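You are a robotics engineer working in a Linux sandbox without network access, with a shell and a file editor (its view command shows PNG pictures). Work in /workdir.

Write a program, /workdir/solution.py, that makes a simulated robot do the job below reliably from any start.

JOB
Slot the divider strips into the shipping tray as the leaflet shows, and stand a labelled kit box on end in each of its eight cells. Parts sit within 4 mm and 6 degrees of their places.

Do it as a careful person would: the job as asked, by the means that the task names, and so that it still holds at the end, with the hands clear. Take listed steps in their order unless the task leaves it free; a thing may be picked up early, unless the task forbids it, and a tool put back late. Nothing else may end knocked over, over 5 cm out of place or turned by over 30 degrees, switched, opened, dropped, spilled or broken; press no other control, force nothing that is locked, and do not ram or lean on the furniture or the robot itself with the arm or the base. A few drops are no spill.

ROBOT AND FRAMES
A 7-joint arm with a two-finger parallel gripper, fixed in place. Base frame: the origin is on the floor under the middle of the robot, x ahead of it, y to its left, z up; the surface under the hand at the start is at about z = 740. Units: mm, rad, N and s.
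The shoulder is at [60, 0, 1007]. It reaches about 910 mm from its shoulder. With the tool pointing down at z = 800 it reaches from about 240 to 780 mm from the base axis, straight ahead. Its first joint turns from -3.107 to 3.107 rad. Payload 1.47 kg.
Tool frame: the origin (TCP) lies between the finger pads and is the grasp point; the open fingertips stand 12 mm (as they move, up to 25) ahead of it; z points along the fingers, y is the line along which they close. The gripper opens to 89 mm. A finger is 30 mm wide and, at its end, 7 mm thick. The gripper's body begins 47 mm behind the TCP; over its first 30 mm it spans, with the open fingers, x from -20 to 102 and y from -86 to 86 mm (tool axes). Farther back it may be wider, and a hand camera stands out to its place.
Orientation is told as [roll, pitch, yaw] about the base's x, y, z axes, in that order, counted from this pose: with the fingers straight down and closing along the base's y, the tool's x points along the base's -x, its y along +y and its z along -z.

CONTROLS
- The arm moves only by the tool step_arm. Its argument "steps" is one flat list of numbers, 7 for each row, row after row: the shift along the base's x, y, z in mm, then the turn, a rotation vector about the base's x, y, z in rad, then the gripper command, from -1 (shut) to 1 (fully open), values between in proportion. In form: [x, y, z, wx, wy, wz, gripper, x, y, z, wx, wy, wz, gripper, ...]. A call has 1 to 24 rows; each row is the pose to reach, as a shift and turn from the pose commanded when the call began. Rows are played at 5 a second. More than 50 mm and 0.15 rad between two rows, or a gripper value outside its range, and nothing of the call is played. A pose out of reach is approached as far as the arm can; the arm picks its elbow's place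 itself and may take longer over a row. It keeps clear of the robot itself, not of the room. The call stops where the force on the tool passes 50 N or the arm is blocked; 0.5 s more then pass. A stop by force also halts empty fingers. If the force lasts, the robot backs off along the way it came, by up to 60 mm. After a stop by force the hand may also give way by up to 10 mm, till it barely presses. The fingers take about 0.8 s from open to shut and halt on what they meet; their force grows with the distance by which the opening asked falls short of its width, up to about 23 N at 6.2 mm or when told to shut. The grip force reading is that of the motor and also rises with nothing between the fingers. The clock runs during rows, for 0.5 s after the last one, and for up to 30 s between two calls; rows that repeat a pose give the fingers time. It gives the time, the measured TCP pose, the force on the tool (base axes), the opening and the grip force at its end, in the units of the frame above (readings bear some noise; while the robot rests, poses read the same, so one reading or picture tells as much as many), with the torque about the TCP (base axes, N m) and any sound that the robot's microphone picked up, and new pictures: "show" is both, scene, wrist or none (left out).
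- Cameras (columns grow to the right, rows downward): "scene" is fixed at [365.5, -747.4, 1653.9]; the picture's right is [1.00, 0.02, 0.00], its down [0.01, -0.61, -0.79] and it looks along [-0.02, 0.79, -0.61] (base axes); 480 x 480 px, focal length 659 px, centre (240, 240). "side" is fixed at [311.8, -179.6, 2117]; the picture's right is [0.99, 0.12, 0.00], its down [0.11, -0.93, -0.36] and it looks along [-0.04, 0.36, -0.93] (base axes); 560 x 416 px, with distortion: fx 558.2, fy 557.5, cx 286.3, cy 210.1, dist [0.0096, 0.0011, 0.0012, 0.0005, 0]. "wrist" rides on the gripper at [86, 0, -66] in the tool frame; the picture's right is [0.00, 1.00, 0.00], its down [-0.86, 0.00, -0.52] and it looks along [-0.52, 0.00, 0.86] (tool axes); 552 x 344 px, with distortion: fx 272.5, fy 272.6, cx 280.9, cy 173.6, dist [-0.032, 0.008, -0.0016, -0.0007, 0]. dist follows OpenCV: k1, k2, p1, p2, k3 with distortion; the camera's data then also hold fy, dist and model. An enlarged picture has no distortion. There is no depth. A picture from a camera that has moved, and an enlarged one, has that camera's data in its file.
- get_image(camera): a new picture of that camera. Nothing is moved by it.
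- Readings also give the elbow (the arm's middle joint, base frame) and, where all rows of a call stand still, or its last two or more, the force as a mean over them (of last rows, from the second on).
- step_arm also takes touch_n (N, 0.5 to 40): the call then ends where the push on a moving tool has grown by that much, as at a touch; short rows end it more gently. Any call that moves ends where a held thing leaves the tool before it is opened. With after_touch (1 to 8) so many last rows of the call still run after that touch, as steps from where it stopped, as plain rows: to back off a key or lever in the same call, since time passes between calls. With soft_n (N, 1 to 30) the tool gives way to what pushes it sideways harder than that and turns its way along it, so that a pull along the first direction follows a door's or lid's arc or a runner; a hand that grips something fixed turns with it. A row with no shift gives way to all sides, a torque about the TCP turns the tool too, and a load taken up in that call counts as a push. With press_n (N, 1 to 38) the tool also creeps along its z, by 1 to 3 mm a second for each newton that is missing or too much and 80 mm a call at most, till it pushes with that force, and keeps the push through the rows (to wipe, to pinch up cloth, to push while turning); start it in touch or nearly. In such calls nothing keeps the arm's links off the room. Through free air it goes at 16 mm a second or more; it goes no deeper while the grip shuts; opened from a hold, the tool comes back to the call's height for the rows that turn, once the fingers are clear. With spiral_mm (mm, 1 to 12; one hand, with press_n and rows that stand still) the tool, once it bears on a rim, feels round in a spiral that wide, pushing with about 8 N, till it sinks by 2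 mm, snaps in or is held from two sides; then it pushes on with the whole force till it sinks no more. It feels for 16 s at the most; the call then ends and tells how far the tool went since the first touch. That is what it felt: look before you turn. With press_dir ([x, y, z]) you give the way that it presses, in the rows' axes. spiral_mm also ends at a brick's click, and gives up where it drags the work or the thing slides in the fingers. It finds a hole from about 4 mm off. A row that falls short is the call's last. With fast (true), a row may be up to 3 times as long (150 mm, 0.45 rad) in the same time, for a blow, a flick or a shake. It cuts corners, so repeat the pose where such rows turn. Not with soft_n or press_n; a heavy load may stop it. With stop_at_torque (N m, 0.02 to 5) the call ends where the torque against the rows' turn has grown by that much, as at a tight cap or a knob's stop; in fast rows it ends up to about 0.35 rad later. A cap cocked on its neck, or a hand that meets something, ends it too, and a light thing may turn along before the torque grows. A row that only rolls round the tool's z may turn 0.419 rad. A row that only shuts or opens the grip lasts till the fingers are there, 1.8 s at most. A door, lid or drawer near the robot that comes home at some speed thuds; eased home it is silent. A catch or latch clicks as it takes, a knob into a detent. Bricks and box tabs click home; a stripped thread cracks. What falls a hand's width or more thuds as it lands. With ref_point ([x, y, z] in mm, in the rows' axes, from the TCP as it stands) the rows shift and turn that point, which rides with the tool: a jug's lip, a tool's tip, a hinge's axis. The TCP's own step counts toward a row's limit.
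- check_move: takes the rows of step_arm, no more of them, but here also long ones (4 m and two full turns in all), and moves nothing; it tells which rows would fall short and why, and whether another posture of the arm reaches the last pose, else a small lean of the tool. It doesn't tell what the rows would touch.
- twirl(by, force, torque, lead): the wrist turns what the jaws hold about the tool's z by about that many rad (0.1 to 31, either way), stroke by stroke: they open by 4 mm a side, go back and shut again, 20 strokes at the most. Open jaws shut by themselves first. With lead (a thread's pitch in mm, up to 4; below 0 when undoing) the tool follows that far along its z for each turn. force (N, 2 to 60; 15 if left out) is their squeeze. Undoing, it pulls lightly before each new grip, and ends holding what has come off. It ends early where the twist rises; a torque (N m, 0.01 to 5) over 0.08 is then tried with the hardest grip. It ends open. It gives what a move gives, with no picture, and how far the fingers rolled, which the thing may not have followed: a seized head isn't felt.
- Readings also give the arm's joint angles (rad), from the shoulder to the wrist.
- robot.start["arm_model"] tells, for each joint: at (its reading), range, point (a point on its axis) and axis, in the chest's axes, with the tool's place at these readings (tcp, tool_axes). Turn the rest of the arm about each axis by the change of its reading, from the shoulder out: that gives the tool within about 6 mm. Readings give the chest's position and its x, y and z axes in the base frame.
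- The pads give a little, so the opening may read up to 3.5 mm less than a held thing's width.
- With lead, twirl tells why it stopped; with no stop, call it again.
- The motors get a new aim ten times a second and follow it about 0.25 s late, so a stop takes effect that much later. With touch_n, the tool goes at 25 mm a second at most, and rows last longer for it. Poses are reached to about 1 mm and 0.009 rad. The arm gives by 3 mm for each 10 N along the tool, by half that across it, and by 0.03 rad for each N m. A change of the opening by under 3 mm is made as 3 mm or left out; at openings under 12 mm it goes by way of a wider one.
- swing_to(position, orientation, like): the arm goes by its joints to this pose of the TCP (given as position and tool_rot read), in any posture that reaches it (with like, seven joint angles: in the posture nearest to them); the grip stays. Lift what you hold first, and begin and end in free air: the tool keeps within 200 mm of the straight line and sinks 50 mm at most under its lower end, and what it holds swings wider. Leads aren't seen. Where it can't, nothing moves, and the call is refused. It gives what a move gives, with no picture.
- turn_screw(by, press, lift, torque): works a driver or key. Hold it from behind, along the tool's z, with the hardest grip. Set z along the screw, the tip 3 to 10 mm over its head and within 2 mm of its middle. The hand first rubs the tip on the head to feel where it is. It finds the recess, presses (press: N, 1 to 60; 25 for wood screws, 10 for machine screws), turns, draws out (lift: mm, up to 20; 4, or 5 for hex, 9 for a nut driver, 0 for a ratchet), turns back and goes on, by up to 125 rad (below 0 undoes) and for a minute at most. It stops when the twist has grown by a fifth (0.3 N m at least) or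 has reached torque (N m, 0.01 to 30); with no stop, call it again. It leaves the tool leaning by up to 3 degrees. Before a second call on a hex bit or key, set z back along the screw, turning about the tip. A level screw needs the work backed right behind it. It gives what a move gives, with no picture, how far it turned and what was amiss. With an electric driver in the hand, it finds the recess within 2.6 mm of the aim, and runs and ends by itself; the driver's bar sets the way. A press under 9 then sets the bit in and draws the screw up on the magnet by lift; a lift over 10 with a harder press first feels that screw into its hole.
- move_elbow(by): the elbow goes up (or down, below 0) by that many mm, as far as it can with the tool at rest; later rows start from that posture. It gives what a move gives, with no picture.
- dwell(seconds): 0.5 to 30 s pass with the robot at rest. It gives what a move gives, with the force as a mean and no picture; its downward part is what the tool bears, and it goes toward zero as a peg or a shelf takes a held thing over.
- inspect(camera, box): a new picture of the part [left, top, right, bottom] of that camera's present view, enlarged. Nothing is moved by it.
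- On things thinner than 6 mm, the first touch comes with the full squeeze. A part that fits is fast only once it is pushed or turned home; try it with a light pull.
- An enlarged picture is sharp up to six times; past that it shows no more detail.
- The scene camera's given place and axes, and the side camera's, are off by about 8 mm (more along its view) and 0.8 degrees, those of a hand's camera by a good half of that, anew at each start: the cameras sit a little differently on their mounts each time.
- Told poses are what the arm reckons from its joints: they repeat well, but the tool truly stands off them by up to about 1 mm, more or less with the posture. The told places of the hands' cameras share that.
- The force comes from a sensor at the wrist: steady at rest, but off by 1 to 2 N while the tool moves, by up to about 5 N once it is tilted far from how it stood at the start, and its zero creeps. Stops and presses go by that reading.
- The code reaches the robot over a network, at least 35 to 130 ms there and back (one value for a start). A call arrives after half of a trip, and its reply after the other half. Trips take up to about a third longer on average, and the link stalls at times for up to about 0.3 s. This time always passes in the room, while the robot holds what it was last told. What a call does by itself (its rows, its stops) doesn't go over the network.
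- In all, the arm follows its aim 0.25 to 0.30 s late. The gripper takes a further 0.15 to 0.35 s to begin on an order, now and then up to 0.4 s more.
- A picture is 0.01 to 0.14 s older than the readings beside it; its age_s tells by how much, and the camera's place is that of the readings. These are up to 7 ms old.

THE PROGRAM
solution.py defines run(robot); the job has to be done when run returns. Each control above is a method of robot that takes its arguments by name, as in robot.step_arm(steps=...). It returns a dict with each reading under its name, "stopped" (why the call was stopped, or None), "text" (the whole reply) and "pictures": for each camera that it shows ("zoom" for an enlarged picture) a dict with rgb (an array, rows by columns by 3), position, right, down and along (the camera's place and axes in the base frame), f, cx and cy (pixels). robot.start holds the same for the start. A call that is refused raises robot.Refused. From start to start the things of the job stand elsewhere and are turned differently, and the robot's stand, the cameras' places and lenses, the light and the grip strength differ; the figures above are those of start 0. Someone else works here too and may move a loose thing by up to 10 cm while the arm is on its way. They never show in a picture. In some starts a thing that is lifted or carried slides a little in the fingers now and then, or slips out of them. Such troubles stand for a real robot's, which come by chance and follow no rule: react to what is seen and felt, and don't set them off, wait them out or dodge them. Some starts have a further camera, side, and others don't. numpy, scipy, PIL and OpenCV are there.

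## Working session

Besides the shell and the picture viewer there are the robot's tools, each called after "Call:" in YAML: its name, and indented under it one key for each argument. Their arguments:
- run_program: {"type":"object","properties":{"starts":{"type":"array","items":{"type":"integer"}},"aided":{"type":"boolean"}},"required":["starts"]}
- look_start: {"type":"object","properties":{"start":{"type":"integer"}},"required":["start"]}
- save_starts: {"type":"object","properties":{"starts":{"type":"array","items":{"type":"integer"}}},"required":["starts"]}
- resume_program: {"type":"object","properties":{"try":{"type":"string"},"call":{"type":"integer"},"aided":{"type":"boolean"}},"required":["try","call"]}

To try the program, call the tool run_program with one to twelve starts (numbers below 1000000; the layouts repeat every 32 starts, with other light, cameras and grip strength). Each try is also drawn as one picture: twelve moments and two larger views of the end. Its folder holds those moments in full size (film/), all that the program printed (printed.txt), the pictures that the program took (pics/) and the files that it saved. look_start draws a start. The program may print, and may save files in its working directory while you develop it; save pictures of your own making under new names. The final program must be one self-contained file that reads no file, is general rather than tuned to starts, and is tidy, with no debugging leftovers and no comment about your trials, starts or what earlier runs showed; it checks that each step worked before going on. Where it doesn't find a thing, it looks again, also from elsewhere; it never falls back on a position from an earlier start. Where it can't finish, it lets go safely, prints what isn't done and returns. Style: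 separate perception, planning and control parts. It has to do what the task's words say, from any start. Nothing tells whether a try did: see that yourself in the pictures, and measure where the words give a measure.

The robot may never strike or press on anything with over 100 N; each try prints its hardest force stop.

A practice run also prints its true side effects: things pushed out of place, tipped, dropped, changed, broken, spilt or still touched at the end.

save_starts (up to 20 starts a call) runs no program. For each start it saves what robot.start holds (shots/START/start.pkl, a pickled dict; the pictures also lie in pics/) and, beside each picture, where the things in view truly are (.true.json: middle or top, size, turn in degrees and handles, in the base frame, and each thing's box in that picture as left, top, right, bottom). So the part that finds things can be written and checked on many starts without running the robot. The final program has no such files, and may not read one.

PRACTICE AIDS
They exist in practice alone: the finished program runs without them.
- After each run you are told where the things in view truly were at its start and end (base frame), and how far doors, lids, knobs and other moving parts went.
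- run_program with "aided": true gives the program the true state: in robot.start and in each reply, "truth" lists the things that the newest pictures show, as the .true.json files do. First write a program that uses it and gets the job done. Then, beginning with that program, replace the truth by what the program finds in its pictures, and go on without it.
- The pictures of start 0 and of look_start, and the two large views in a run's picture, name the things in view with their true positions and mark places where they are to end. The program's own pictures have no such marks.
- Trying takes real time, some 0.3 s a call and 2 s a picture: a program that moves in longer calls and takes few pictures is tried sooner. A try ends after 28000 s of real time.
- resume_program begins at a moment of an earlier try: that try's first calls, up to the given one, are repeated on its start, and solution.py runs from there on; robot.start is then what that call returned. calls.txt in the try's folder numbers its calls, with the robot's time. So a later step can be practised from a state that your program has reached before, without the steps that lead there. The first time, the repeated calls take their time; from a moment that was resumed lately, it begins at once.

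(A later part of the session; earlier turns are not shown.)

View /workdir/viz/ends071.png

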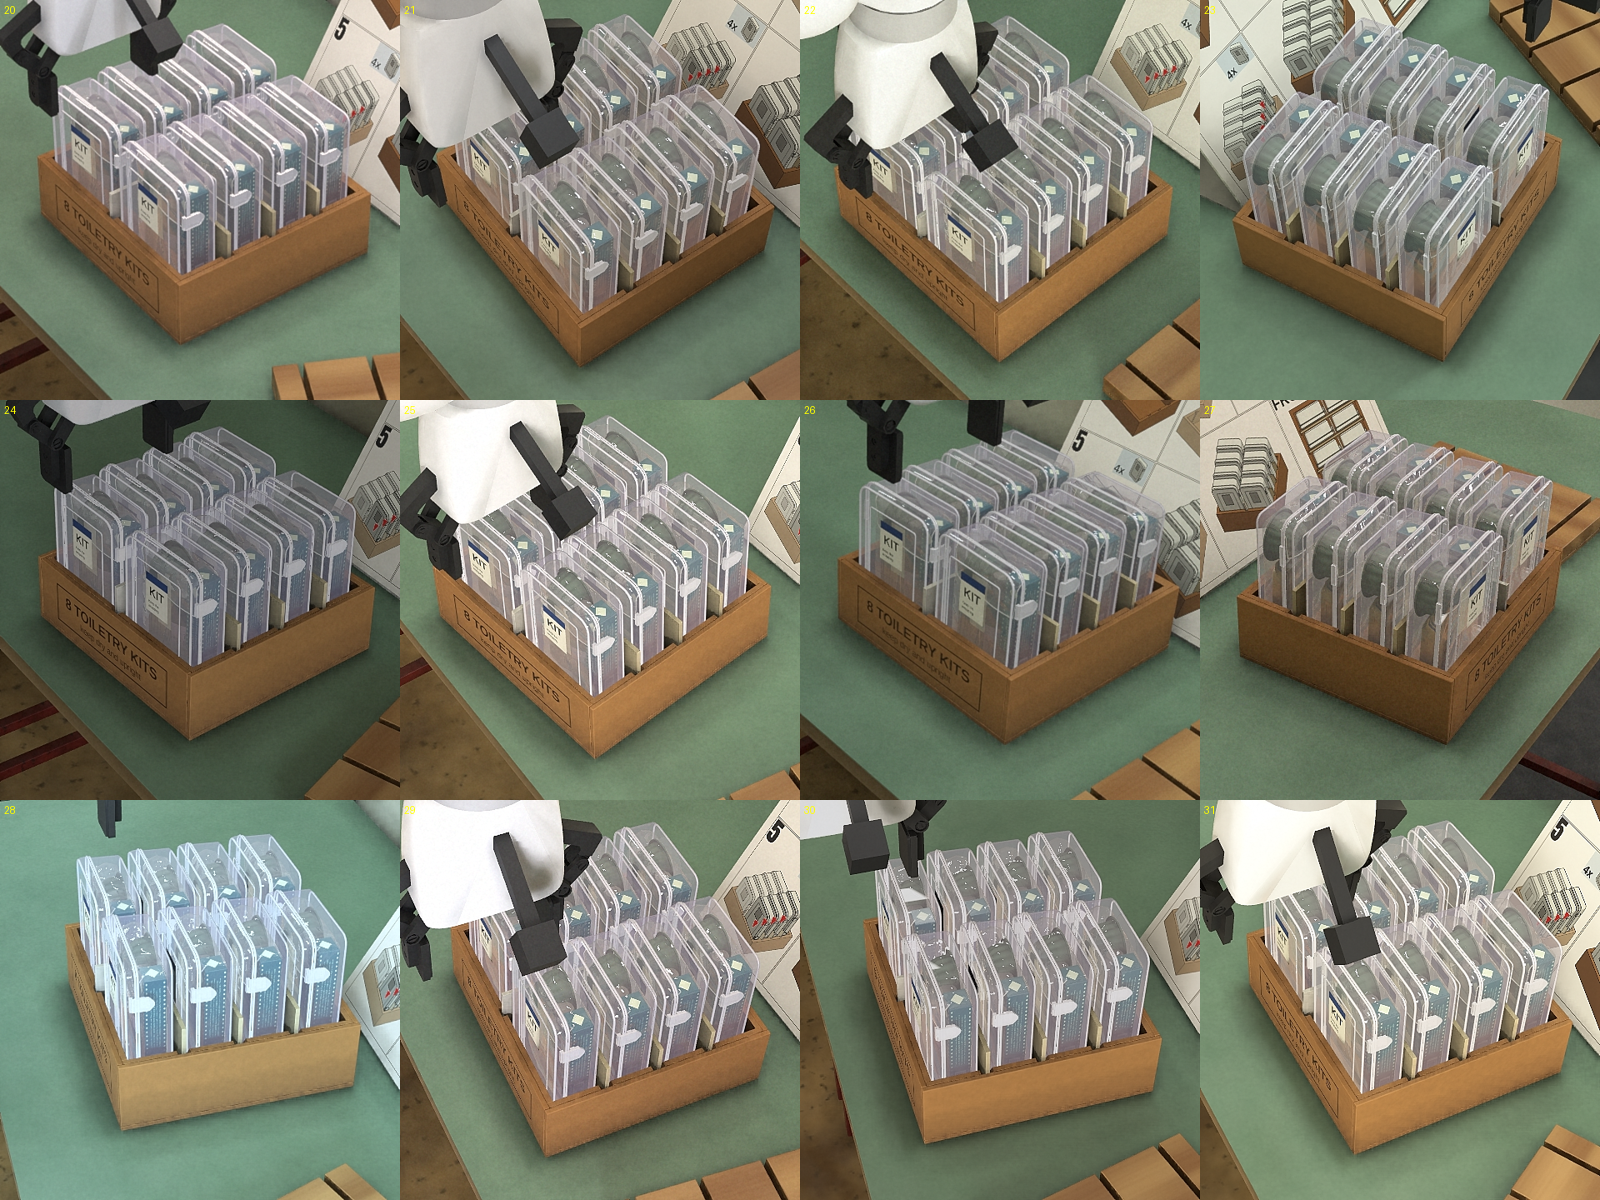

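View /workdir/viz/drops071.png

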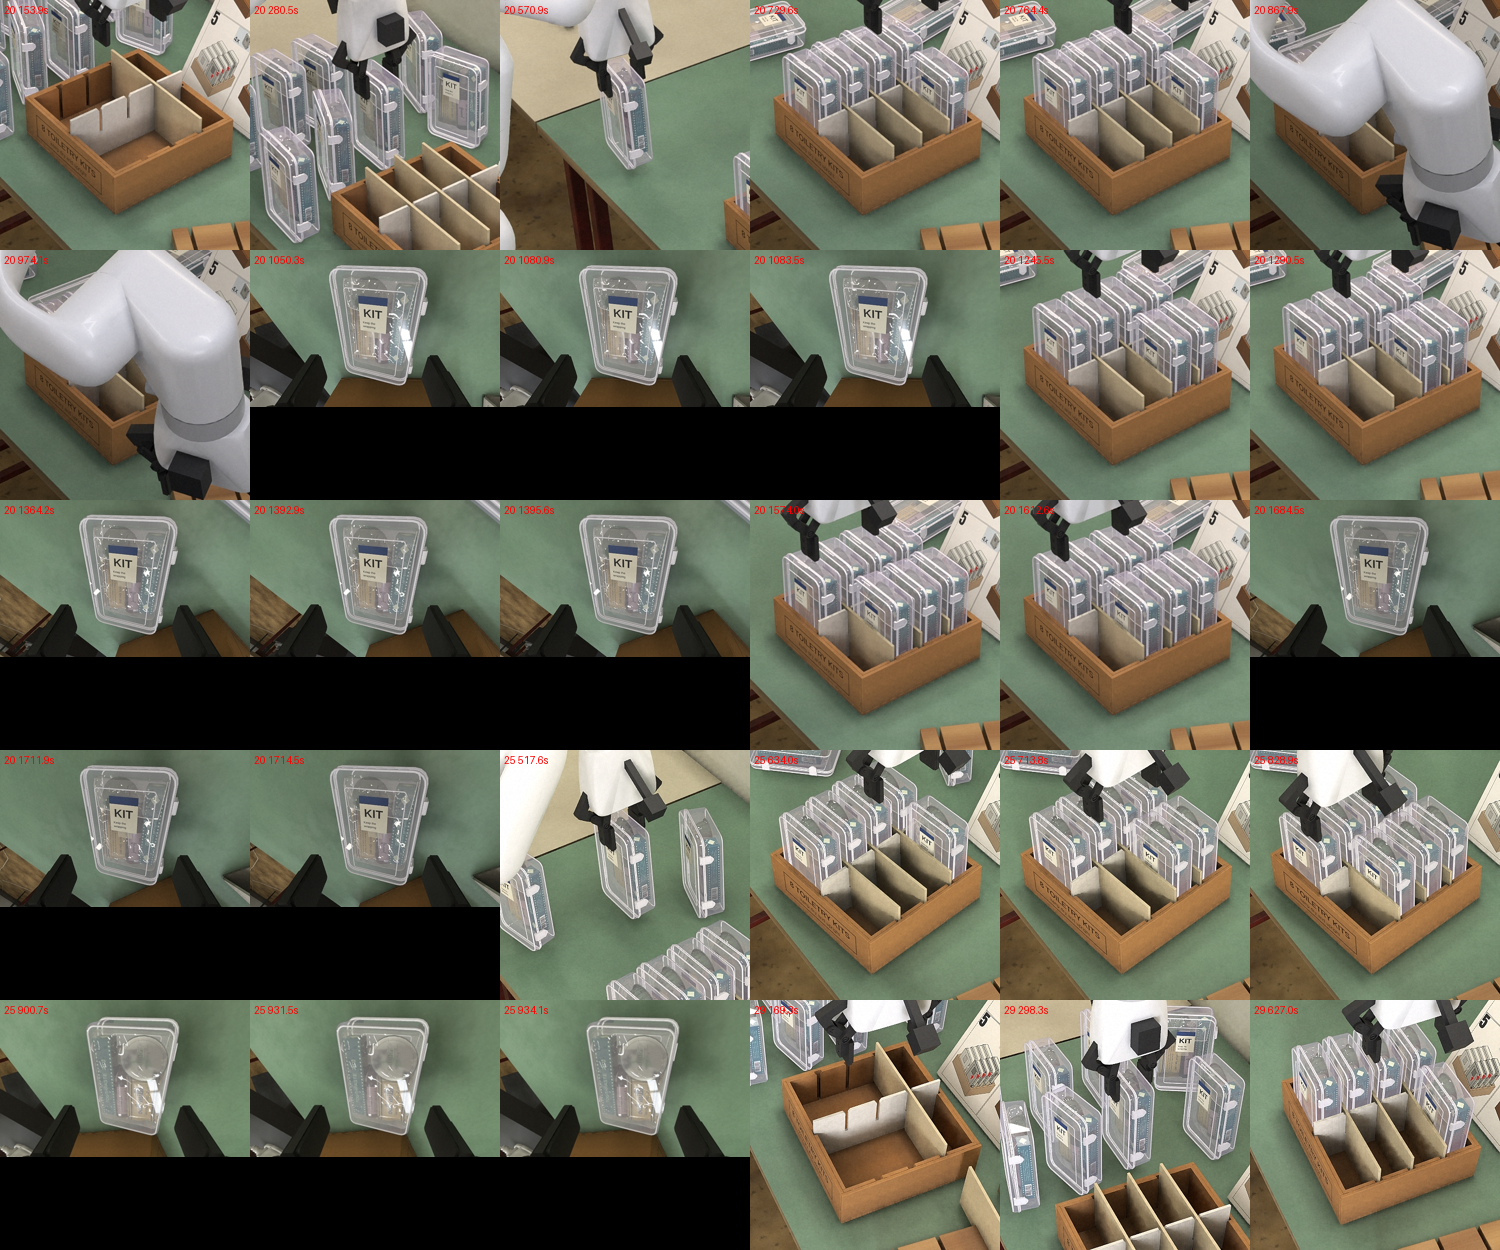

